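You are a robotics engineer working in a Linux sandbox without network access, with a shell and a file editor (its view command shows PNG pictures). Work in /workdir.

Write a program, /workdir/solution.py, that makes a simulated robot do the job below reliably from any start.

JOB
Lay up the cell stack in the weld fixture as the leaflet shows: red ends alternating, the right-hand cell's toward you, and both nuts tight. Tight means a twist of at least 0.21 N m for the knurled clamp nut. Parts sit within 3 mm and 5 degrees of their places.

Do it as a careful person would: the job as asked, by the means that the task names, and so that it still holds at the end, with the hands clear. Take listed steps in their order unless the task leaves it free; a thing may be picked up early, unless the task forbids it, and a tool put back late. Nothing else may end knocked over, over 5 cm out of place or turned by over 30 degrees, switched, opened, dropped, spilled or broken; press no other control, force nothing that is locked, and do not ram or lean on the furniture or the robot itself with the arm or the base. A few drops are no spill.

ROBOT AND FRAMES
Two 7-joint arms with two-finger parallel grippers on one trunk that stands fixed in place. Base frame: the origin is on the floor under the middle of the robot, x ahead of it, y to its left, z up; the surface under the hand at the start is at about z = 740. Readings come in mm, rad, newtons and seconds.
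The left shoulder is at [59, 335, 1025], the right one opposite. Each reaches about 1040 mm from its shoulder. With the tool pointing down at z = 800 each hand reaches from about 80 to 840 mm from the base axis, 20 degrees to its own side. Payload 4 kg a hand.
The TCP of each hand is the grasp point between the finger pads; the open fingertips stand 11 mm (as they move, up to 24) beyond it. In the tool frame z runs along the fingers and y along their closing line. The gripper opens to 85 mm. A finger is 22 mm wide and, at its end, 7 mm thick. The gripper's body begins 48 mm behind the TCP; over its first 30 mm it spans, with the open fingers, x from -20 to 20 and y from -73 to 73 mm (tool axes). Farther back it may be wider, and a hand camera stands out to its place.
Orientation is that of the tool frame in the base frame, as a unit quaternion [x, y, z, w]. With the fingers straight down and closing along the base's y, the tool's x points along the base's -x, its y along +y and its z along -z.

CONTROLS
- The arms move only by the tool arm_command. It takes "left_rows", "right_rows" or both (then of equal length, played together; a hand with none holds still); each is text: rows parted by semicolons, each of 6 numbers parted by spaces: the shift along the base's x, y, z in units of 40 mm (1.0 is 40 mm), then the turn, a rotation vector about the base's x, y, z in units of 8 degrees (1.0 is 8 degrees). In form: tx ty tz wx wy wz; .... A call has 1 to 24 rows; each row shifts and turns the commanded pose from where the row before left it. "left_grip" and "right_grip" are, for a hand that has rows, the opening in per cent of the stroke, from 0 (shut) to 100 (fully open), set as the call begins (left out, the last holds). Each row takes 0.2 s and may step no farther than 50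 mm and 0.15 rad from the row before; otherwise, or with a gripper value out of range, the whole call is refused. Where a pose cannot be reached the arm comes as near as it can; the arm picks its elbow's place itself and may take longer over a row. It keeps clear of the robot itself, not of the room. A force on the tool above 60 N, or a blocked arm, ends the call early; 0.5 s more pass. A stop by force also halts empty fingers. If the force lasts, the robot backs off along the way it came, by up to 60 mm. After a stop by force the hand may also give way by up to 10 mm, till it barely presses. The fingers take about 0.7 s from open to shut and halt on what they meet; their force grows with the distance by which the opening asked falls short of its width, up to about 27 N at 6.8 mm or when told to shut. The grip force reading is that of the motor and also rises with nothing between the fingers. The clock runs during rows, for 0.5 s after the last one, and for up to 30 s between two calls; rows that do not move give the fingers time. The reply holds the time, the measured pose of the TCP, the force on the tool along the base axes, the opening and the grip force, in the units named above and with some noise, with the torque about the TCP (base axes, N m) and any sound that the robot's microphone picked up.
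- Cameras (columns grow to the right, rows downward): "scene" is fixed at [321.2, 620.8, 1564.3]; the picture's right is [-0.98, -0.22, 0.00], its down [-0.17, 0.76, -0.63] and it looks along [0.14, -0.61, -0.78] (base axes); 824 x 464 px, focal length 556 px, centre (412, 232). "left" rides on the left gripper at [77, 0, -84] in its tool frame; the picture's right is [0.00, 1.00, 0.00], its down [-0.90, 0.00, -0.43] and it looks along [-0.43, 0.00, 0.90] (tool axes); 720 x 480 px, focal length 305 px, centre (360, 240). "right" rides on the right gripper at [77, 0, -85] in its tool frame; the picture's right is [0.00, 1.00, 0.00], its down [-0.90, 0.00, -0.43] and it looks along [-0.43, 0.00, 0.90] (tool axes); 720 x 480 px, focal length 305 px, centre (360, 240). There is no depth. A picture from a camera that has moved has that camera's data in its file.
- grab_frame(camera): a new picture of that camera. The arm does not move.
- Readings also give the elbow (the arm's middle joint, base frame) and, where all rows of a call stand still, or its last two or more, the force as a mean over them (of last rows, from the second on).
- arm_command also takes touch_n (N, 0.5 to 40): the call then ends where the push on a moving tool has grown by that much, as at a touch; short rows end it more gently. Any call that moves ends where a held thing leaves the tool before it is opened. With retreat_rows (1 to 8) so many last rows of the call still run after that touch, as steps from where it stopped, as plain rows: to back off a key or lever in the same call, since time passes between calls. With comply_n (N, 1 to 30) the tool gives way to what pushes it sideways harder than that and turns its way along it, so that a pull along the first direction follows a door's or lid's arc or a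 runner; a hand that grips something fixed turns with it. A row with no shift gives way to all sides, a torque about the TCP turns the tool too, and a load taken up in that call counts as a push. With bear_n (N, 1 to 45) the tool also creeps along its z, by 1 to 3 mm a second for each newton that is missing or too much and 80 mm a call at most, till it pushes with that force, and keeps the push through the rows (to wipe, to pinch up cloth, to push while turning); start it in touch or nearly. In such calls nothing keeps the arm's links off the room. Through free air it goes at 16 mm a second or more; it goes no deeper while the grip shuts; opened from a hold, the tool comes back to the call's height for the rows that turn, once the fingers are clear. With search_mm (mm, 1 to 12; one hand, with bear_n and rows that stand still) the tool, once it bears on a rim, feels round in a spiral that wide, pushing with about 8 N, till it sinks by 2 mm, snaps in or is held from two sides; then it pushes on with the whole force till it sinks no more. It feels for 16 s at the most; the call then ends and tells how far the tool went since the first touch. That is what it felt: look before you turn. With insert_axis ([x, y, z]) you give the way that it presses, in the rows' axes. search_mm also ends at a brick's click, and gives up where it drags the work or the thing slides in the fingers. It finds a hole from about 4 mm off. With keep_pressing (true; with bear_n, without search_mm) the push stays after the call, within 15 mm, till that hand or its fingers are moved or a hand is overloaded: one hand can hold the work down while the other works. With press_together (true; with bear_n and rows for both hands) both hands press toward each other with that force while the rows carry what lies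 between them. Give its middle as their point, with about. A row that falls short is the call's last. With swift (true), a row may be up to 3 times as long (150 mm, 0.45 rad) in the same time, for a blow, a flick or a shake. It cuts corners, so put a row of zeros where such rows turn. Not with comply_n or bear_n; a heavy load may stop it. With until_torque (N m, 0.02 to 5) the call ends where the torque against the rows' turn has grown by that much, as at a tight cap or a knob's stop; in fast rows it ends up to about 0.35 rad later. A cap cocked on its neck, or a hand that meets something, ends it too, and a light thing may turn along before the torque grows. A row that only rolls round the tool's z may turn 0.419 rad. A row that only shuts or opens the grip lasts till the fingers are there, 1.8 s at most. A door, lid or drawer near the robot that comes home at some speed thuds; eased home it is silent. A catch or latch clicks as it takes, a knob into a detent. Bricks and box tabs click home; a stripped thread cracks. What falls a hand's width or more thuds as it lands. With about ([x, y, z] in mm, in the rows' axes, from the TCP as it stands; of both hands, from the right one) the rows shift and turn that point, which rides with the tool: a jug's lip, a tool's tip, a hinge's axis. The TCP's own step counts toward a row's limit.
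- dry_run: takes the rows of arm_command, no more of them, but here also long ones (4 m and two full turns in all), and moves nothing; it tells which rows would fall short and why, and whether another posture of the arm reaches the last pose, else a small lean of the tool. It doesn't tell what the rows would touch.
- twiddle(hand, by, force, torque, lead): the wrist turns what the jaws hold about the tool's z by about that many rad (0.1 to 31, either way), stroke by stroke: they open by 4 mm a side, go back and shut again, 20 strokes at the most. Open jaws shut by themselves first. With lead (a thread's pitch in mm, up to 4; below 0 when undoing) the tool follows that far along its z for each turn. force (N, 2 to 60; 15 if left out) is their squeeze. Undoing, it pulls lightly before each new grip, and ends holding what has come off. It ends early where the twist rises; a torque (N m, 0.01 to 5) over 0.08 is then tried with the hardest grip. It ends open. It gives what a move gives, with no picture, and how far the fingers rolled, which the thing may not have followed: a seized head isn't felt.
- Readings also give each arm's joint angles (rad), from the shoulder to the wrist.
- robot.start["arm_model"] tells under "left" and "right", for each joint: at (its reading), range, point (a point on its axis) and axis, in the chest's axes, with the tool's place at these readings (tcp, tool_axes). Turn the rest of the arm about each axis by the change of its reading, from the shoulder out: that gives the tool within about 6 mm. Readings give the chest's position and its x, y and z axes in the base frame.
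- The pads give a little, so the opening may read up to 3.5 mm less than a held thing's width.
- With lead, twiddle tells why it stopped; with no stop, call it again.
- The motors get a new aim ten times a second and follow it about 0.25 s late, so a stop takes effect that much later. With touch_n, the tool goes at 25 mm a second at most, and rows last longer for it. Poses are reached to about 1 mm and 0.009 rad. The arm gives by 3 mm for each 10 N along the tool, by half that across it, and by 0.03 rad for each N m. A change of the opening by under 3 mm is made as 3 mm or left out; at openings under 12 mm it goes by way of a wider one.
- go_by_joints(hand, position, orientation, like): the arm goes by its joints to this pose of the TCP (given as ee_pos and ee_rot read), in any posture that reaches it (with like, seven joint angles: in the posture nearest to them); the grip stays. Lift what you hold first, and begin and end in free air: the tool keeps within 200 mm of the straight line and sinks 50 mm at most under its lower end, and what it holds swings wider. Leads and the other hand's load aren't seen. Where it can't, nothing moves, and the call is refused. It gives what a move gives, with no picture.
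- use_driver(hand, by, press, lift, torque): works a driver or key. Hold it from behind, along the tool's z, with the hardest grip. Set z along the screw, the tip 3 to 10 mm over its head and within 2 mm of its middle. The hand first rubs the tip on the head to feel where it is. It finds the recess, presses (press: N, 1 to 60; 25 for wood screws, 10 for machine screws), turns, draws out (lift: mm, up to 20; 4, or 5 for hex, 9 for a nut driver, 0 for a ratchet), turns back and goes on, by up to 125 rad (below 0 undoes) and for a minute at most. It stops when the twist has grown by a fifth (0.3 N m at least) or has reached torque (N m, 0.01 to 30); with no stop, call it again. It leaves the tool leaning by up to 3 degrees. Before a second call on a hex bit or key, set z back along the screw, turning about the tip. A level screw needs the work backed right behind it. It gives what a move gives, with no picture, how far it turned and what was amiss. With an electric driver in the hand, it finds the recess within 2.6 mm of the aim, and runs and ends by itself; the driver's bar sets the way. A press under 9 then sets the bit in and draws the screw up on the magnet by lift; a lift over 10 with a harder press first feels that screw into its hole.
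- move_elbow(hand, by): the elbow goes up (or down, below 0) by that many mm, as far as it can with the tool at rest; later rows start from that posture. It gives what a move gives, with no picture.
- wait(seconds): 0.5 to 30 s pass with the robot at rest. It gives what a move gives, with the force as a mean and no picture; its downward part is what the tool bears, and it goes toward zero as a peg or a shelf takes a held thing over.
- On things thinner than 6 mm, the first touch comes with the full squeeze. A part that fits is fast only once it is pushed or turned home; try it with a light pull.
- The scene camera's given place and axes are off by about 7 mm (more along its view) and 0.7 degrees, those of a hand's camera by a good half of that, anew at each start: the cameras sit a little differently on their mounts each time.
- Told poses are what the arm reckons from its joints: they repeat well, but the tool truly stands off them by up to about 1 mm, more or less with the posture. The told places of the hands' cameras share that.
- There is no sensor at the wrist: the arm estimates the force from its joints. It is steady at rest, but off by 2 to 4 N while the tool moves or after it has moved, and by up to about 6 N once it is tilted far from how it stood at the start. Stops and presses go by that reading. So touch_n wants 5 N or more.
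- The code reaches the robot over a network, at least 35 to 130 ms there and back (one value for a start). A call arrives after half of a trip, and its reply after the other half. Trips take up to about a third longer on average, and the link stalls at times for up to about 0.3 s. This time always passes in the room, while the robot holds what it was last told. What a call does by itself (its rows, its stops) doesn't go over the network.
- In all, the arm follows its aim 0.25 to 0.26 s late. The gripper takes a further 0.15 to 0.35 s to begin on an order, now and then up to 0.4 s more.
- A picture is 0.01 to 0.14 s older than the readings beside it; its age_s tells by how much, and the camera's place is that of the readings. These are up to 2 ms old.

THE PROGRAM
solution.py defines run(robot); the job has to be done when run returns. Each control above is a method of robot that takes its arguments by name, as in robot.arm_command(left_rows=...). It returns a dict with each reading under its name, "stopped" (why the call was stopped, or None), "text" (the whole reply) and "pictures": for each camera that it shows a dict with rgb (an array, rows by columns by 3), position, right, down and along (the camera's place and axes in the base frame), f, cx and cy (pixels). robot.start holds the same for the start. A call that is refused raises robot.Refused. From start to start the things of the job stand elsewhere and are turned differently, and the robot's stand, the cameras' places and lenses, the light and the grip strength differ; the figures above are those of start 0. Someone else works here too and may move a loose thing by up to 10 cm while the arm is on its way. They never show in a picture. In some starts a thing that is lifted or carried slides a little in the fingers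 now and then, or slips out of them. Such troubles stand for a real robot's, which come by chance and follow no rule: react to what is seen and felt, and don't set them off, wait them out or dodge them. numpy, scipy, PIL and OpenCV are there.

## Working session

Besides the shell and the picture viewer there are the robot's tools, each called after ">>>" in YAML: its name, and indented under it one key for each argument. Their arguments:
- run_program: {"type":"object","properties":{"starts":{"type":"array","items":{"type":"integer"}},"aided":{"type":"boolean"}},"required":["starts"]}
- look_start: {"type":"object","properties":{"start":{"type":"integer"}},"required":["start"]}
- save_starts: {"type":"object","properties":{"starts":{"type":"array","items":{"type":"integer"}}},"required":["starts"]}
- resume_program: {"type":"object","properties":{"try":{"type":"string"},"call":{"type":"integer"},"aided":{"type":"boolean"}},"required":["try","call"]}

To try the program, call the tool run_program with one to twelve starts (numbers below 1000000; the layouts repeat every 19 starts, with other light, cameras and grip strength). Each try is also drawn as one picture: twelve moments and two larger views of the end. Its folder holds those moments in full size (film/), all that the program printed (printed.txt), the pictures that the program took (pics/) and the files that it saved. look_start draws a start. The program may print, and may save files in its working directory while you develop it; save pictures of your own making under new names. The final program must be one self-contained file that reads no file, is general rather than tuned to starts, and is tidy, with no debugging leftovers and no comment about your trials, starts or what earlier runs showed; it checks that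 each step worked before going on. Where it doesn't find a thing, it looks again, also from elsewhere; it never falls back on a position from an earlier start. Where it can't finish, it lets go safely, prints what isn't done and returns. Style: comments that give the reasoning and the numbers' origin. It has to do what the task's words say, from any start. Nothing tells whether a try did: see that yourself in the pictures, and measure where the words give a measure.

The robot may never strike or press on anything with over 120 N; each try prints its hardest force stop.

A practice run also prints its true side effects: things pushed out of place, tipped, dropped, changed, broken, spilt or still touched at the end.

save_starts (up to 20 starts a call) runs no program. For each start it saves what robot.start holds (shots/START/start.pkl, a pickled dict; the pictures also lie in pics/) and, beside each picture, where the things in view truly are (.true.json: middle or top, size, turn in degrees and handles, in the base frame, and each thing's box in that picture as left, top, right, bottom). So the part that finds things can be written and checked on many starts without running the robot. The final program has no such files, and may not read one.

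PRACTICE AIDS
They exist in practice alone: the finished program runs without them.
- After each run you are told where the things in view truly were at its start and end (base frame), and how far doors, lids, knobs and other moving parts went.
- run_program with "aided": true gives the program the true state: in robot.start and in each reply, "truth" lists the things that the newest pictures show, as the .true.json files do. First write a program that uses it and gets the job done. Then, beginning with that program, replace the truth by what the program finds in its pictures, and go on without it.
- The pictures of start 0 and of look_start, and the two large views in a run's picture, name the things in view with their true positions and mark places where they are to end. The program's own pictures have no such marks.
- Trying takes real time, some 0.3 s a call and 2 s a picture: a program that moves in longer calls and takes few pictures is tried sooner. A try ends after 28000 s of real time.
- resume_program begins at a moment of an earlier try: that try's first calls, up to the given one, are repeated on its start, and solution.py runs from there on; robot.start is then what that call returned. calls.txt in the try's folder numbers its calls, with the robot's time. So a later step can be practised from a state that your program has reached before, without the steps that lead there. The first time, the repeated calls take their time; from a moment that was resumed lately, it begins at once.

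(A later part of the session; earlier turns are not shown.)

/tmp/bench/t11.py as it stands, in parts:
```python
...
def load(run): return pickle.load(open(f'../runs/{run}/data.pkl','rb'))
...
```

```bash
cd /workdir/dev; cat p70*.py
```

```text
# ---------------------------------------------------------------- the leaflet's steps

class Place:
    """Where a thing belongs. entry: how far it slides down its guides; thread: how far it is
    screwed down after that."""

    def __init__(self, name, kind, at, entry, yaw=0, thread=0.0):
        self.name, self.kind, self.pose, self.entry, self.thread = name, kind, pose(at, yaw), entry, thread
        self.move = None        # the move that has filled it
        self.doubts = 0         # how often a thing was found not to sit right in it

    def seats(self, T):
        """All the poses in which the thing sits right, with the fixture at T."""
        return [T @ self.pose @ pose(yaw=turn) for turn in range(0, 360, self.kind.period or 90)]

    def guides(self, thing, fixture):
        """Whether a thing is in this place's guides, however far down."""
        miss = min((inv(T) @ thing.pose for T in self.seats(fixture)), key=lambda miss: norm(turn_of(miss)))
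        return (norm(carry(miss, self.kind.height * Z)[:2]) < 4 and -3 < miss[2, 3] < self.entry + self.thread
                and (norm(turn_of(miss)) if self.kind.period else tilt_of(miss)) < 6)


CARRIER_Z, TERMINAL_Z, NUT_Z = FLOOR + 91, FLOOR + 94.8, FLOOR + 99.5


def make_steps():
    """The leaflet's steps 2 to 6. The robot stands on the fixture's -x side, so the right-hand
    cell is the one at -y, and its red end is toward the robot at a turn of 180 degrees."""
    sides = (('left', 1), ('right', -1))
    sheets = [Place('middle separator', SEPARATOR, (0, 0, FLOOR), COMB_TOP - FLOOR)]
    sheets += [Place(side + ' separator', SEPARATOR, (0, a * PITCH, FLOOR), COMB_TOP - FLOOR) for side, a in sides]
    sheets += [Place(side + ' plate', PLATE, (0, a * PLATE_Y, FLOOR), COMB_TOP - FLOOR) for side, a in sides]
    # The cells that have to be turned round go first, while the separators can still give way.
    cells = [Place('cell %d from the right' % (n + 1), CELL, (0, (n - 1.5) * PITCH, FLOOR), PLATE.height, 180 * (1 - n % 2))
             for n in (2, 0, 1, 3)]
    carrier = [Place('carrier', CARRIER, (0, 0, CARRIER_Z), STUD_TOP - CARRIER_Z)]
    nuts = [Place(side + ' nut', NUT, (0, a * STUD_Y, NUT_Z), 3, thread=STUD_TOP - 3 - NUT_Z) for side, a in sides]
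    bars = [Place('far %s bridge' % side, BRIDGE, (TERMINAL_X, a * PITCH, TERMINAL_Z), 5) for side, a in sides]
    bars += [Place('near bridge', BRIDGE, (-TERMINAL_X, 0, TERMINAL_Z), 5),
             Place('black lug', BLACK_LUG, (-TERMINAL_X, 1.5 * PITCH, TERMINAL_Z), 5),
             Place('red lug', RED_LUG, (-TERMINAL_X, -1.5 * PITCH, TERMINAL_Z), 5)]
    return sheets, cells, carrier, nuts, bars


# ---------------------------------------------------------------- ways to hold a thing

PICK_PLAY, PUT_PLAY = 14.0, 8.0


def opening(width, play):
    """Openings under 12 mm are reached by way of a wider one, so none is used."""
    return min(max(14.0, width + play), OPEN)


class Grasp:
    """A way to hold a thing. side is a pose on its surface, with z pointing out of it: the fingers
    close along its y and reach `depth` mm past it. lean tips the wrist toward the camera's side.
    use: 'place' if the thing can go into its place so, 'lift' if it can only be taken elsewhere
    or handed over, 'raise' if it can only be tipped upright."""

    def __init__(self, kind, side, width, depth, lean, cost, use, sink=0.0):
        self.kind, self.side, self.width, self.depth, self.lean = kind, side, width, depth, lean
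        self.cost, self.use = cost, use
        self.sink = sink            # how much deeper the fingers feel for what is behind a thin edge
        self.frame = side @ pose((0, 0, -depth / 2))
        # The fingers are 22 mm wide, so with a lean it is their corner that reaches the depth.
        sine, cosine = abs(math.sin(math.radians(lean))), math.cos(math.radians(lean))
        beyond = max(0, depth / 2 - 11 * sine) / max(cosine, 1e-6)
        aside = math.copysign(max(0, 11 - depth / max(2 * sine, 1e-6)), lean)
        self.pose = self.frame @ pose(pitch=-lean) @ DOWN @ pose((-aside, 0, beyond - fingertip(width)))
        self.out = self.pose[:3, :3].T @ side[:3, 2]        # away from the thing, in the tool frame
        self.way = [pose(self.out * (depth + 8)), np.eye(4)]
        self.pick, self.span = self.pose, width             # the same while the thing still lies

    def squared(self, hold):
        """The pads square a thing up, so of the tool's pose on it only the place and the pitch
        in their plane are left open."""
        T = inv(self.frame) @ hold
        return self.frame @ pose((T[0, 3], 0, T[2, 3]), pitch=math.degrees(math.atan2(-T[0, 2], -T[2, 2]))) @ DOWN

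    def slanted(self, roll):
        """The same for a sheet that leans too far for the fingers to get in line with it. They
        straddle its rim at an angle, and it swings into line between them as it is lifted."""
        cosine, across = math.cos(math.radians(roll)), self.depth * math.tan(math.radians(roll))
        grasp = copy.copy(self)
        grasp.pick = self.side @ pose(roll=roll) @ pose(-across / 2 * Y) @ inv(self.side) @ self.pose
        grasp.span, grasp.cost = abs(across) + self.width / cosine, self.cost + 1 + (roll / 30) ** 2
        return grasp

    def hooked(self, sign):
        """The same for a thing that only just fits between the fingers: tilted by 10 degrees, one
        finger comes down beside it and pushes it along, while the other is lowered behind it."""
        tip = np.array([0, sign * OPEN / 2, fingertip(OPEN)])
        tilted = pose(tip, roll=10 * sign) @ pose(-tip)
        grasp = copy.copy(self)
        grasp.way = [shifted(tilted, self.out * (self.depth + 8) + 4 * sign * Y), shifted(tilted, 4 * sign * Y),
                     shifted(tilted, -sign * Y), pose(-4 * sign * Y)]
        return grasp


def top_grasps(kind, sides, depths, best_lean, x=0.0, leans=range(-48, 49, 6)):
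    """From above. sides: the turn of the fingers, and the thing's width there. A bridge's block
    is held well enough across its corners to be taken out of a tight spot, and so is a cell near one end."""
    return [Grasp(kind, pose((x, 0, kind.height), yaw), width, depth, lean,
                  abs(lean - best_lean) / 12 + (lean / 25) ** 4 + depths.index(depth) + abs(x) / 20 + 3 * askew,
                  'lift' if askew or abs(x) * kind.mass > 25 else 'place')
            for yaw, width in sides for askew in [kind is BRIDGE and yaw % 90 > 0] for depth in depths for lean in leans]


def rim_grasps(kind, width, depth, leans=range(-45, 46, 15)):
    """By its faces, anywhere round the rim of a sheet or a cell."""
    half = kind.boxes[0][1][0]
    grasps = [grasp for x in (-60, -32, 32, 60) for grasp in top_grasps(kind, ((0, width), (180, width)), (depth,), 0, x, leans)]
    sides = [(pose((x, 0, 0), roll=180), x) for x in (-60, -32, 0, 32, 60)]
    sides += [(pose((a * half, 0, kind.height / 2 + z), pitch=90 * a), half) for a in (-1, 1) for z in (-24, 0, 24)]
    return grasps + [Grasp(kind, side @ pose(yaw=yaw), width, depth, lean, abs(x) / 20 + (lean / 40) ** 2, 'lift')
                     for side, x in sides for yaw in (0, 180) for lean in leans]


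def slanted_grasps(kind, width):
    return [grasp.slanted(a * roll) for grasp in rim_grasps(kind, width, 14, (-15, 0, 15)) for a in (-1, 1) for roll in (20, 35, 50)]


def edge_grasps(kind, width, thickness):
    """Across a sheet that lies on its face, with the fingertips 1.5 mm short of what it lies on,
    or, where it lies hollow, past it."""
    grasps = []
    for a, x, yaw, lean in itertools.product((-1, 1), range(-48, 49, 16), (0, 180), range(-30, 31, 10)):
        side = pose((x, a * thickness / 2, kind.height / 2), roll=-90 * a) @ pose(yaw=yaw)
        cost = 2 + abs(x) / 25
        grasps.append(Grasp(kind, side, width, thickness - 1.5, lean, cost + abs(lean) / 4, 'lift', 6 * (thickness < 5)))
        grasps += [Grasp(kind, side, width, thickness + abs(lean) / 3, lean, cost + abs(lean) / 20, 'lift')] * (lean != 0)
        # Where one edge is propped up, the tool stays more upright, so as not to dig in at the other.
        for roll in (-24, -14, 14, 24) * (abs(lean) < 25):
            sine, cosine = math.sin(math.radians(abs(roll))), math.cos(math.radians(roll))
            high = width * sine + thickness * cosine
            grasps.append(Grasp(kind, side @ pose(-thickness / 2 * Z, roll=roll) @ pose(high / 2 * Z),
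                                width * cosine + thickness * sine, high - 1.5, lean, cost + 2 + abs(lean) / 10, 'lift', 3))
    return [one for grasp in grasps for one in ([grasp] if grasp.width < OPEN - 4 else map(grasp.hooked, (-1, 1)))]


def terminal_grasps():
    """A lying cell is too wide for the hand, but a terminal stands out by 3 mm, which is enough to
    raise it by. The fingers' corners come to its middle, where it can swing between them."""
    return [Grasp(CELL, pose((a * TERMINAL_X, 0, 94.2), yaw), 20, 2.2, lean, (90 - abs(lean)) / 15, 'raise', 2.5)
            for a in (-1, 1) for yaw in (90, 270) for lean in (-88, -75, -60, -45, 45, 60, 75, 88)]


def lug_grasps(kind):
    """By the foot, if it stands on its head. If it lies, its sleeve slopes down to the mat, so the
    fingers come in lengthwise, and hold it 2 mm high."""
    grasps = [Grasp(kind, pose(kind.height * Z, yaw) @ pose(-2 * np.sign(lean) * X), 15.5, 14.7, lean, abs(lean) / 10, 'place')
              for yaw in ROUND for lean in (-60, -52, -44, 44, 52, 60)]
    for grasp in grasps:
        grasp.out, grasp.way = -Z, [pose(-22 * Z), np.eye(4)]
    return grasps + [Grasp(kind, pose(yaw=yaw, roll=180), 24 if yaw % 180 else 21, 7.5, lean, 0, 'lift')
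                     for yaw in range(0, 360, 90) for lean in range(-54, 55, 12)]


ROUND = range(0, 360, 30)
GRASPS = {SEPARATOR: top_grasps(SEPARATOR, ((0, 3), (180, 3)), (22,), 18),
          PLATE: top_grasps(PLATE, ((0, 8), (180, 8)), (19.5, 11.5), 18),
          CELL: top_grasps(CELL, ((0, 26), (180, 26)), (14,), 12),
          CARRIER: top_grasps(CARRIER, ((90, 22), (270, 22)), (14,), 0),
          NUT: top_grasps(NUT, [(yaw, 30) for yaw in ROUND], (11.5,), 0),
          BRIDGE: top_grasps(BRIDGE, [(yaw, norm(np.abs(pose(yaw=yaw)[:2, 1]) @ (24, 16))) for yaw in ROUND], (12.5,), 0),
          RED_LUG: top_grasps(RED_LUG, [(yaw, 15.5) for yaw in ROUND], (14.7,), 0),
          BLACK_LUG: top_grasps(BLACK_LUG, [(yaw, 15.5) for yaw in ROUND], (14.7,), 0)}
# Further ones for things that have fallen.
RESCUES = {SEPARATOR: rim_grasps(SEPARATOR, 3, 18) + slanted_grasps(SEPARATOR, 3) + edge_grasps(SEPARATOR, 80, 3),
           PLATE: rim_grasps(PLATE, 8, 18) + slanted_grasps(PLATE, 8) + edge_grasps(PLATE, 84, 8),
           CELL: rim_grasps(CELL, 26, 26) + terminal_grasps(),
           BRIDGE: [Grasp(BRIDGE, pose(yaw=yaw, roll=180), 24 if yaw % 180 else 52, 12, lean, 0, 'lift')
                    for yaw in range(0, 360, 90) for lean in range(-60, 61, 12)],
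           # The pads touch a nut's rim only along one line, so it is their corners that are set on that.
           NUT: [Grasp(NUT, pose(6 * Z, yaw, roll=180) @ pose(3 * np.sign(lean) * X), 30, 7.5, lean, 0, 'lift')
                 for yaw in ROUND for lean in range(-54, 55, 12)],
           RED_LUG: lug_grasps(RED_LUG), BLACK_LUG: lug_grasps(BLACK_LUG)}


def strain(hand, T, kind):
    """A cost for coming near the end of the arm's reach or of its last joint's range, or for a
    wrist so straight that it may flip over."""
    slack = hand.slack(T, kind.mass)
    left = hand.turn_left(T) if slack >= 0 else -90
    if left < -10:
        return math.inf
    bend = math.degrees(math.acos(min(hand.forearm(T)[2], 1)))
    return max(0, 2 - slack / 20) + max(0, 2 - left / 8) + max(0, 6 - bend / 5) + hand.turn(T) / 600


def clearance(poses, widths, obstacles):
    """The least room that the gripper has at these poses and openings; none if it is in the bench."""
    boxes = solids([(make_gripper(width), T) for T in poses for width in widths])
    return gap(boxes, obstacles, 10.0) if bounds(boxes)[0][:, 2].min() > BENCH_Z - 1 else 0


def crowding(room):
    return math.inf if room < 1.0 else max(0, 8 - room) / 3


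def pick_pose(hand, grasp, T):
    """A far thing may be taken a little askew; the fingers square it up as they shut."""
    return hand.in_reach(T @ grasp.pick, carry(T, grasp.frame[:3, 3]), grasp.kind.mass, 8)


def pick_costs(hands, bench, thing, obstacles):
    """What it costs to take up a thing, for each hand and grasp that can."""
    kind, T, costs = thing.kind, thing.pose, {}
    for hand, grasp in itertools.product(hands, GRASPS[kind] + RESCUES.get(kind, []) * thing.fallen):
        tool = T @ grasp.pick
        if tool[2, 2] > (0.1 if grasp.pick is grasp.pose else -0.7) or hand.slack(tool, kind.mass) < -45:
            continue
        tool = pick_pose(hand, grasp, T)
        cost = grasp.cost + strain(hand, tool, kind) + norm(turn_of(inv(tool) @ T @ grasp.pick))
        cost += 3 * bench.snags_at(tool)
        widths = grasp.width, opening(grasp.span, PICK_PLAY)
        room = clearance([tool], widths, obstacles) if cost < math.inf else 0
        if thing.fallen and room >= 1:
            way = [tool @ step for step in grasp.way]
            above = [shifted(way[0], z * Z) for z in range(0, 140, 20)]
            room = min(room, clearance(way + above, widths[1:], obstacles), 4 * clearance(above, widths[1:], solids([(kind, T)])))
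            cost += 4 * (1 + tool[2, 2]) ** 2
        if room >= 1:
            costs[hand, grasp] = cost + crowding(room)
    return costs


def put_costs(holds, T, entry, obstacles, short=0.0):
    """The same for setting a thing down at T, or letting it go so many mm short of that."""
    costs = {}
    for hand, grasp in holds:
        tool = T @ grasp.pose
        cost = strain(hand, shifted(tool, (entry + 15) * Z), grasp.kind) if tool[2, 2] < -0.4 else math.inf
        if cost < math.inf:
            away = (T @ grasp.side)[:3, 2]
            tools = [shifted(tool, short * Z)] + [shifted(tool, (grasp.depth + 10) * away)] * bool(away[2] < 0.9)
            cost += crowding(clearance(tools, (grasp.width, opening(grasp.width, PUT_PLAY)), obstacles))
        if cost < math.inf:
            costs[hand, grasp] = cost
    return costs


def place_costs(holds, place, fixture, obstacles):
    """For each hand and grasp: (the cost of filling a place, the thing's pose there)."""
    # A nut is spun down about the tool's axis, and the wrist needs room to turn.
    holds = [(hand, grasp) for hand, grasp in holds if grasp.use == 'place' and not (place.kind is NUT and grasp.lean)]
    ways = {}
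    for T in place.seats(shifted(fixture, place.thread * Z)):
        for (hand, grasp), cost in put_costs(holds, T, place.entry, obstacles, 20 * (place.kind is CELL)).items():
            if place.kind is NUT:
                cost += (170 - hand.turn_left(T @ grasp.pose)) / 40
            ways.setdefault((hand, grasp), []).append((cost, T))
< truncated lines 256-303 >
...ertools.product(self.hands, GRASPS[self.kind]))
        return [Move(grasp.cost + cost, hand, grasp, self.thing, T, place)
                for (hand, grasp), ways in place_costs(holds, place, self.fixture, self.obstacles).items() for cost, T in ways]

    def indirect(self, place):
        return self.staging(place) + (self.rolling() + self.raising() + self.relays(place) if self.thing.fallen else [])

    def free_spots(self, rest):
        """Poses on bare mat with room round them, those nearest to the fixture's front first."""
        low, high = bounds(solids([(self.kind, rest)]))
        low, high = low.min(0) - 12, high.max(0) + 12
        foot = np.array(list(itertools.product(np.arange(low[0], high[0] + 4, 5), np.arange(low[1], high[1] + 4, 5), [0])))
        places = carry(self.fixture, list(itertools.product(range(-300, 61, 20), range(-400, 501, 20), [0])))
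        places = places[np.argsort(np.linalg.norm(places - carry(self.fixture, (-190, 0, 0)), axis=1))]
        yaws = range(0, 360 if tilt_of(self.thing.pose) > 8 else self.kind.period or 90, 90)
        bare = np.array([self.bench.is_bare(places[:, None] + carry(pose(yaw=yaw), foot)).all(1) for yaw in yaws])
        for i, j in zip(*np.nonzero(bare.T)):
            T = pose(places[i], yaws[j]) @ rest
            if gap(solids([(self.kind, T)]), self.obstacles) > 20:
                yield T

    def staging(self, place):
        """Upright onto a free spot, from which it can go to its place. Sheets don't stand by themselves."""
        finals = place_costs(list(itertools.product(self.hands, GRASPS[self.kind])), place, self.fixture, self.obstacles)
        moves, spots = [], 0
        for T in itertools.islice(self.free_spots(np.eye(4)), 200 * bool(self.lifts and finals and self.kind not in SHEETS)):
            puts = put_costs(self.lifts, T, 0, self.obstacles)
            again = pick_costs(self.hands, self.bench, Thing(self.kind, T), self.obstacles) if puts else {}
            rest = min((again[hold] + cost for hold in again for cost, _ in finals.get(hold, ())), default=None)
            if rest is not None:
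                moves += [Move(self.picks[hold] + cost + rest, *hold, self.thing, T) for hold, cost in puts.items()]
                spots += 1
                if spots == 12:
                    break
        return moves

    def rolling(self):
        """A small part that lies on its back is first set on its side, with its top toward a hand."""
        moves, half = [], 14.65 if self.kind is NUT else 12
        if self.kind not in SMALL or tilt_of(self.thing.pose) < 115:
            return moves
        for side in (pose(half * Z, pitch=90), pose(half * Z, pitch=-90)):
            for T in itertools.islice(self.free_spots(side), 8):
                again = pick_costs(self.hands, self.bench, Thing(self.kind, T), self.obstacles)
                rest = min((cost for (_, grasp), cost in again.items() if grasp.use == 'place'), default=math.inf)
                for hand, grasp in self.lifts if rest < math.inf else ():
                    # A nut can be set down at any turn: that at which the fingers are level.
                    goal = T @ pose(yaw=-yaw_of(grasp.side) * (self.kind is NUT))
                    moves += [Move(self.lifts[hand, grasp] + cost + rest + abs(abs(grasp.lean) - 45) / 10, hand, grasp, self.thing, goal)
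                              for cost in put_costs([(hand, grasp)], goal, 0, self.obstacles).values()]
        return moves

    def raising(self):
        """A lying cell is tipped up about the lower edge of its foot."""
        moves = []
        for (hand, grasp), cost in self.picks.items():
            arc = rising(self.thing.pose) if grasp.use == 'raise' else ()
            if not arc or gap(solids([(CELL, T) for T in arc[3:]]), self.obstacles) < self.touch:
                continue
            for swing in np.linspace(0, grasp.lean, 4):
                tools = swung(arc, grasp.pose, swing)
                tools.append(shifted(tools[-1], 30 * Z))
                more = max(strain(hand, T, CELL) for T in tools) + crowding(clearance(tools, (34,), self.obstacles))
                if more < math.inf:
                    moves.append(Move(cost + more + 3 + abs(swing) / 30, hand, grasp, self.thing, arc[-1], swing=swing))
        return moves

    def takings(self, taker, place):
        """The second halves of a hand-over, best first."""
        grasps = [grasp for grasp in GRASPS[self.kind] + RESCUES[self.kind]
                  if grasp.pick is grasp.pose and grasp.lean in (-30, -15, 0, 12, 15, 24, 30)]
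        moves = [Move(cost + grasp.cost, taker, grasp, self.thing, T, place) for (_, grasp), ways
                 in place_costs([(taker, grasp) for grasp in grasps], place, self.fixture, self.obstacles).items()
                 for cost, T in [min(ways, key=lambda way: way[0])]]
        return sorted(moves, key=lambda move: move.cost)

    def meetings(self, giver, hold, width, takings):
        """(cost, the thing's pose, taking) for handing it over above the fixture. Both tools lean
        alike, each with its wrist on its own side."""
        found, grip = [], solids([(make_gripper(w), hold @ pose((0, 0, -z))) for w, z in ((width, 0), (OPEN, 0), (OPEN, 40))])
        for taking in takings:
            grasp = taking.grasp
            room = gap(solids([(make_gripper(grasp.width + 20), grasp.pose @ pose((0, 0, -z))) for z in (0, 30)]), grip, 15)
            a, b = hold[:3, 2], grasp.pose[:3, 2]
            if room < 4 or a @ b > 0.7:
                continue
            left, up = unit(b - a) * giver.sign, -unit(a + b + 1e-3 * np.cross(a, X))
            up = unit(up - left * (up @ left))
            level = np.eye(4)
            level[:3, :3] = np.cross(left, up), left, up
            for yaw, pitch in itertools.product((0, -25, 25), (0, -20, -40)):
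                T = pose((self.fixture[0, 3] - 30, 0, CLEAR_Z + 90), yaw, pitch) @ level @ pose(-self.kind.height / 2 * Z)
                cost = strain(giver, T @ hold, self.kind) + strain(taking.hand, T @ grasp.pose, self.kind)
                if cost < math.inf:
                    found.append((cost + taking.cost + (15 - room) / 5 + (abs(yaw) + abs(pitch + 20)) / 40, T, taking))
        return sorted(found, key=lambda one: one[0])

    def relays(self, place):
        """To the other hand, which can take it as it has to be held for its place."""
        moves = []
        for giver, taker in (self.hands, self.hands[::-1]) if self.kind in (*SHEETS, CELL) and self.is_free(place) else ():
            grasps = sorted((grasp for hand, grasp in self.lifts if hand is giver), key=lambda grasp: self.picks[giver, grasp])
            takings = self.takings(taker, place) if grasps else []
            for grasp in grasps[:12]:
                moves += [Move(self.picks[giver, grasp] + cost + 2, giver, grasp, self.thing, T, place, relay=True)
                          for cost, T, _ in self.meetings(giver, grasp.pose, grasp.width, takings)[:1]]
        return moves

    def refuge(self, hand, grasp, otherwise):
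        """Where it can be put down from a grasp: in a free slot of its rack, or on the mat any way up."""
        slots = [thing.pose @ pose((0, y, RACK_FLOOR), yaw) for thing in self.bench.things if thing.kind in RACKS
                 for y, _, kind in thing.kind.slots if kind is self.kind for yaw in (0, 180)]
        turns = dict.fromkeys((a * pitch, a * roll) for pitch, roll in self.kind.rests for a in (1, -1))
        rests = [shifted(on_mat(self.kind, pose(pitch=pitch, roll=roll)), -BENCH_Z * Z) for pitch, roll in turns]
        for T in itertools.chain(slots, *[itertools.islice(self.free_spots(rest), 24) for rest in rests]):
            if gap(solids([(self.kind, T)]), self.obstacles) > -1 and put_costs([(hand, grasp)], T, 30, self.obstacles):
                return T
        return otherwise

    def clearing(self):
        """Out of a tight spot in which it can't be held as it should be, to be taken anew."""
        holds = sorted(self.lifts, key=self.lifts.get)[:6 * self.thing.fallen]
        return [Move(self.lifts[hold], *hold, self.thing, T) for hold in holds for T in [self.refuge(*hold, None)] if T is not None]

    def pushers(self, frame, far):
        """(cost, hand, opening, first and last tool pose, downward force) for pushing it so far along
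        a frame's x. The fingers' narrow sides push, as low as they can; for a wide thing they are apart."""
        bulk = solids([(self.kind, self.thing.pose)])
        low, high = bounds(moved(bulk, inv(frame)))
        width, behind = 45 * (high[:, 1].max() - low[:, 1].min() > 70), low[:, 0].min() - 18
        for hand, turn, lean in itertools.product(self.hands, (0, 180), (0, 20, -20)):
            for z, back in itertools.product(np.arange(max(BENCH_Z + 2 + abs(lean) / 5 - frame[2, 3], -26), 1, 6), (0, 20)):
                tools = [poking(hand, frame @ pose((x, 0, z), turn, lean), width)
                         for x in np.linspace(behind - back, behind + far + 7, 3 + far // 20)]
                above = [shifted(tools[0], up * Z) for up in range(0, 140, 20)]
                cost = abs(lean) / 20 + 3 * self.bench.snags_at(tools[0]) + max(strain(hand, tools[n], NUT) for n in (0, -1))
                if cost < math.inf and min(clearance(above, (width,), bulk), clearance(tools + above, (width,), self.obstacles)) > 2:
                    yield cost, hand, width, tools[0], tools[-1], 0
                    break

    def draggers(self, frame, far):
        """The same for sliding a thing along under the shut fingertips. It has to lie face up, and
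        not slope down that way, or they would slide off. If it sinks on the way, they follow."""
        bulk, face = solids([(self.kind, self.thing.pose)]), self.thing.pose[:3, 1] * np.sign(self.thing.pose[2, 1])
        if self.kind not in (*SHEETS, CELL) or face[2] < 0.65 or face @ frame[:3, 0] > 0.15:
            return
        flat = bounds(bulk)[0][:, 2].min() + 2 * self.kind.boxes[0][1][1] + 2 - frame[2, 3]
        for hand, turn, lean in itertools.product(self.hands, range(0, 360, 90), (0, 20, -20)):
            tools = [poking(hand, frame @ pose((x, 0, z), turn, lean), 0)
                     for x, z in ((0, 30), (0, 90), (0, 15), (far / 2, flat + 15), (far, flat + 4), (far, 30))]
            cost = 3 + abs(lean) / 10 + 3 * self.bench.snags_at(tools[0]) + max(strain(hand, tools[n], NUT) for n in (0, -1))
            if cost < math.inf and min(clearance(tools[:1], (0,), bulk), clearance(tools, (0,), self.obstacles)) > 2:
                yield cost, hand, 0, tools[0], tools[-1], 12 + 10 * self.kind.mass

    def pushed(self, shift):
        """How it would lie after a push: a large thing drops flat once it is off what it leant on."""
        T = shifted(self.thing.pose, shift)
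        flat = laid_flat(self.kind, T)
        return flat if self.kind not in SMALL and gap(solids([(self.kind, flat)]), self.obstacles) > 0 else T

    def pushes(self):
        """Pushes toward the open mat and to where the fingers have room, best first. What lies
        high up is pushed only till it juts out."""
        middle, bulk = self.thing.middle, solids([(self.kind, self.thing.pose)])
        foot = bounds(bulk)[0][:, 2].min()
        rest = shifted(self.thing.pose, -np.r_[middle[:2], foot])
        spots = np.array([carry(T, (0, 0, self.kind.height / 2)) for T in self.free_spots(rest)]).reshape(-1, 3)
        found = []
        for yaw in [*range(0, 360, 15 if self.kind in SMALL else 45), *yaw_of(self.thing.pose) + np.arange(0, 360, 90)]:
            frame, blocked = pose(middle, yaw), False
            for far in range(40, 41 if foot > BENCH_Z + 30 else 201, 40):
                blocked = min(gap(moved(bulk, pose(frame[:3, 0] * (far - n) + 1.5 * Z)), self.obstacles) for n in (0, 25)) < self.touch
                if blocked and far > 40:
                    break
                left = np.linalg.norm((spots - carry(frame, (far, 0, 0)))[:, :2], axis=1).min(initial=400)
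                ways, after = [*self.pushers(frame, far), *self.draggers(frame, far)], 20
                if ways and not blocked:
                    there = Planner(self.hands, self.bench, self.thing, self.pushed(frame[:3, 0] * far))
                    after = min([after, *there.lifts.values(), *(move.cost for move in there.raising())])
                found += [(cost + left / 30 + after / 3 + far * (1 + 3 * max(frame[0, 0], 0)) / 200 + 3 * blocked, *push)
                          for cost, *push in ways]
                if blocked:
                    break
        return sorted(found, key=lambda one: one[0])

    def way_out(self, grasp):
        """A first step, straight up or toward the hand, after which the thing can rise freely."""
        T = self.thing.pose
        steps = [50 * unit(Z + share * (T @ grasp.side)[:3, 2]) for share in (0, 0.5, 2)]
        return max(steps, key=lambda step: min(-1, gap(solids([(self.kind, shifted(T, by)) for by in (
            step / 4, step / 2, step, step + 30 * Z, step + 60 * Z)]), self.obstacles)))


def poking(hand, T, width):
    """The tool's pose with its fingertips at T, leaning as far as the arm's length needs."""
    return hand.in_reach(T @ DOWN @ pose(-fingertip(width) * Z), T[:3, 3], most=40)


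def rising(T):
    """The poses of a lying cell as it is tipped upright, or none if it would then stand steeper
    than it does with one end on a rack's teeth."""
    edge = min(carry(T, [(0, y, 0) for y in (-13, 13)]), key=lambda point: point[2])
    roll = math.degrees(math.atan2(T[2, 1], T[2, 2]))
    if abs(T[2, 0]) > 0.25 or not 30 < abs(roll) < 100:
        return []
    return [nudge([*edge, *T[:3, 0] * -roll * share]) @ shifted(T, -edge) for share in np.linspace(0, 1, 16)]


def swung(arc, hold, swing):
    """The tool's poses along an arc, on which its lean is lessened by so many degrees about the
    fingers' corners. It bears down a little, so that the cell's foot stays on the mat."""
    corner = np.array([math.copysign(11, swing), 0, fingertip(20)])
    return [shifted(T @ hold @ pose(corner, pitch=swing * n / (len(arc) - 1)) @ pose(-corner), -min(n / 2, 1.5) * Z)
            for n, T in enumerate(arc)]


def hemmed_in(hands, bench, fixture, places):
    """The low things that will be much harder to get at, if at all, once the stack stands beside them."""
    stack = [(place.kind, place.seats(fixture)[0]) for place in places if place.kind in (PLATE, CELL, CARRIER)]
    for thing in [thing for kind in SMALL for thing in bench.loose(kind)]:
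        now = bench.others(thing)
        later = stack + [(kind, T) for kind, T in now if kind not in (*SHEETS, CELL, CARRIER)]
        costs = [min(pick_costs(hands, bench, thing, solids(some)).values(), default=99) for some in (now, later)]
        log("  hemmed?", thing.kind.name, costs) if costs[1] > 4 else 0  # dbg
        if costs[1] > min(costs[0] + 2.5, 98):
            yield thing
```

```bash
cd /workdir/dev; python3 - <<'E'
import pickle,numpy as np
s=pickle.load(open('../shots/100/start.pkl','rb'))
m=s['arm_model']['right']
print(type(m), m.keys() if isinstance(m,dict) else '')
for k,v in m.items():
    print(k,v)
E
sed -n 250,305p p70_plan.py; ls /workdir; ls -d /workdir/runs/* | tail -5
```

```text
<class 'dict'> dict_keys(['at', 'range', 'point', 'axis', 'slides', 'tcp', 'tool_axes'])
at [0.5058, 0.35291, 1.02224, 1.47236, -0.30055, 1.48266, -2.62672]
range [[-3.05433, 3.05433], [-2.19911, 2.19911], [-3.05433, 3.05433], [0.03491, 2.53073], [-3.05433, 3.05433], [-2.04204, 2.04204], [-3.05433, 3.05433]]
point [[60.0, -330.0, -128.4], [62.6, -334.7, 0.0], [129.3, -305.1, 197.4], [195.7, -264.5, 393.0], [379.3, -361.3, 372.9], [471.3, -413.1, 363.7], [471.5, -413.0, 196.2]]
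axis [[0.0, 0.0, 1.0], [-0.4845, 0.8748, 0.0], [-0.3023, -0.1674, -0.9384], [0.4478, 0.8441, -0.2949], [-0.8671, 0.4904, 0.0871], [0.4923, 0.8704, 0.0], [-0.0008, 0.0004, 1.0]]
slides [False, False, False, False, False, False, False]
tcp [471.6, -413.1, 54.2]
tool_axes [[-1.0, -0.0002, -0.0008], [-0.0002, 1.0, -0.0004], [0.0008, -0.0004, -1.0]]
    ways = {}
    for T in place.seats(shifted(fixture, place.thread * Z)):
        for (hand, grasp), cost in put_costs(holds, T, place.entry, obstacles, 20 * (place.kind is CELL)).items():
            if place.kind is NUT:
                cost += (170 - hand.turn_left(T @ grasp.pose)) / 40
            ways.setdefault((hand, grasp), []).append((cost, T))
    return ways


# ---------------------------------------------------------------- ways to move a thing

class Move:
    """A hand takes a thing from its origin to a goal: its place, a free spot, or, with relay,
    the other hand, which then takes it to its place."""

    def __init__(self, cost, hand, grasp, thing, goal, place=None, relay=False, swing=0.0):
        self.cost, self.hand, self.grasp, self.thing, self.swing = cost, hand, grasp, thing, swing
        self.goal, self.place, self.relay, self.rescue = goal, place, relay, thing.fallen
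        self.origin = thing.pose        # where it is put down if the move can't be finished


AWKWARD = 8.5       # an easy move costs 1 to 5


class Planner:
    """The moves that there are for one thing, as the bench stands."""

    def __init__(self, hands, bench, thing, after=None):
        self.hands, self.bench, self.kind = hands, bench, thing.kind
        self.thing = thing if after is None else Thing(thing.kind, after)       # as it would lie after a push
        self.fixture = bench.of(FIXTURE)[0].pose
        self.obstacles = solids(bench.others(thing))
        # A gap under this is a collision, and not just the error with which it is seen to lie on something.
        self.touch = min(gap(solids([(self.kind, self.thing.pose)]), self.obstacles), 0) - 2.5
        self.picks = pick_costs(hands, bench, self.thing, self.obstacles) if thing.loose else {}
        self.lifts = {hold: cost for hold, cost in self.picks.items() if hold[1].use != 'raise'}

    def is_free(self, place):
        """Whether no other thing has fallen into a place or across the way to it."""
        way = solids([(self.kind, shifted(place.seats(self.fixture)[0], z * Z)) for z in (0, place.entry)])
        return all(gap(way, solids([(thing.kind, thing.pose)])) > 0
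                   for thing in self.bench.things if thing.fallen and thing is not self.thing)

    def direct(self, place):
        """To its place in one go, with no more turning on the way than is needed. The nearest
        things go first, so that none is carried over the others."""
        far = norm(self.thing.pose[:2, 3] - carry(self.fixture, place.pose[:3, 3])[:2]) / 200
        return [Move(self.picks[hand, grasp] + cost + far + abs(turn) / 150, hand, grasp, self.thing, T, place)
                for (hand, grasp), ways in place_costs(self.picks, place, self.fixture, self.obstacles).items() if self.is_free(place)
                for cost, T in ways for turn in [hand.numbers(T @ grasp.pose)[5] - hand.numbers(self.thing.pose @ grasp.pick)[5]]]

    def arrivals(self, place):
        """The moves that would have brought it to a place in whose guides it is already."""
        holds = list(itertools.product(self.hands, GRASPS[self.kind]))
        return [Move(grasp.cost + cost, hand, grasp, self.thing, T, place)
                for (hand, grasp), ways in place_costs(holds, place, self.fixture, self.obstacles).items() for cost, T in ways]
bak
dev
pics
runs
shots
solution.py
start0
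v
/workdir/runs/036_start58
/workdir/runs/036_start59
/workdir/runs/037_start56
/workdir/runs/038_start57
/workdir/runs/039_start54
```

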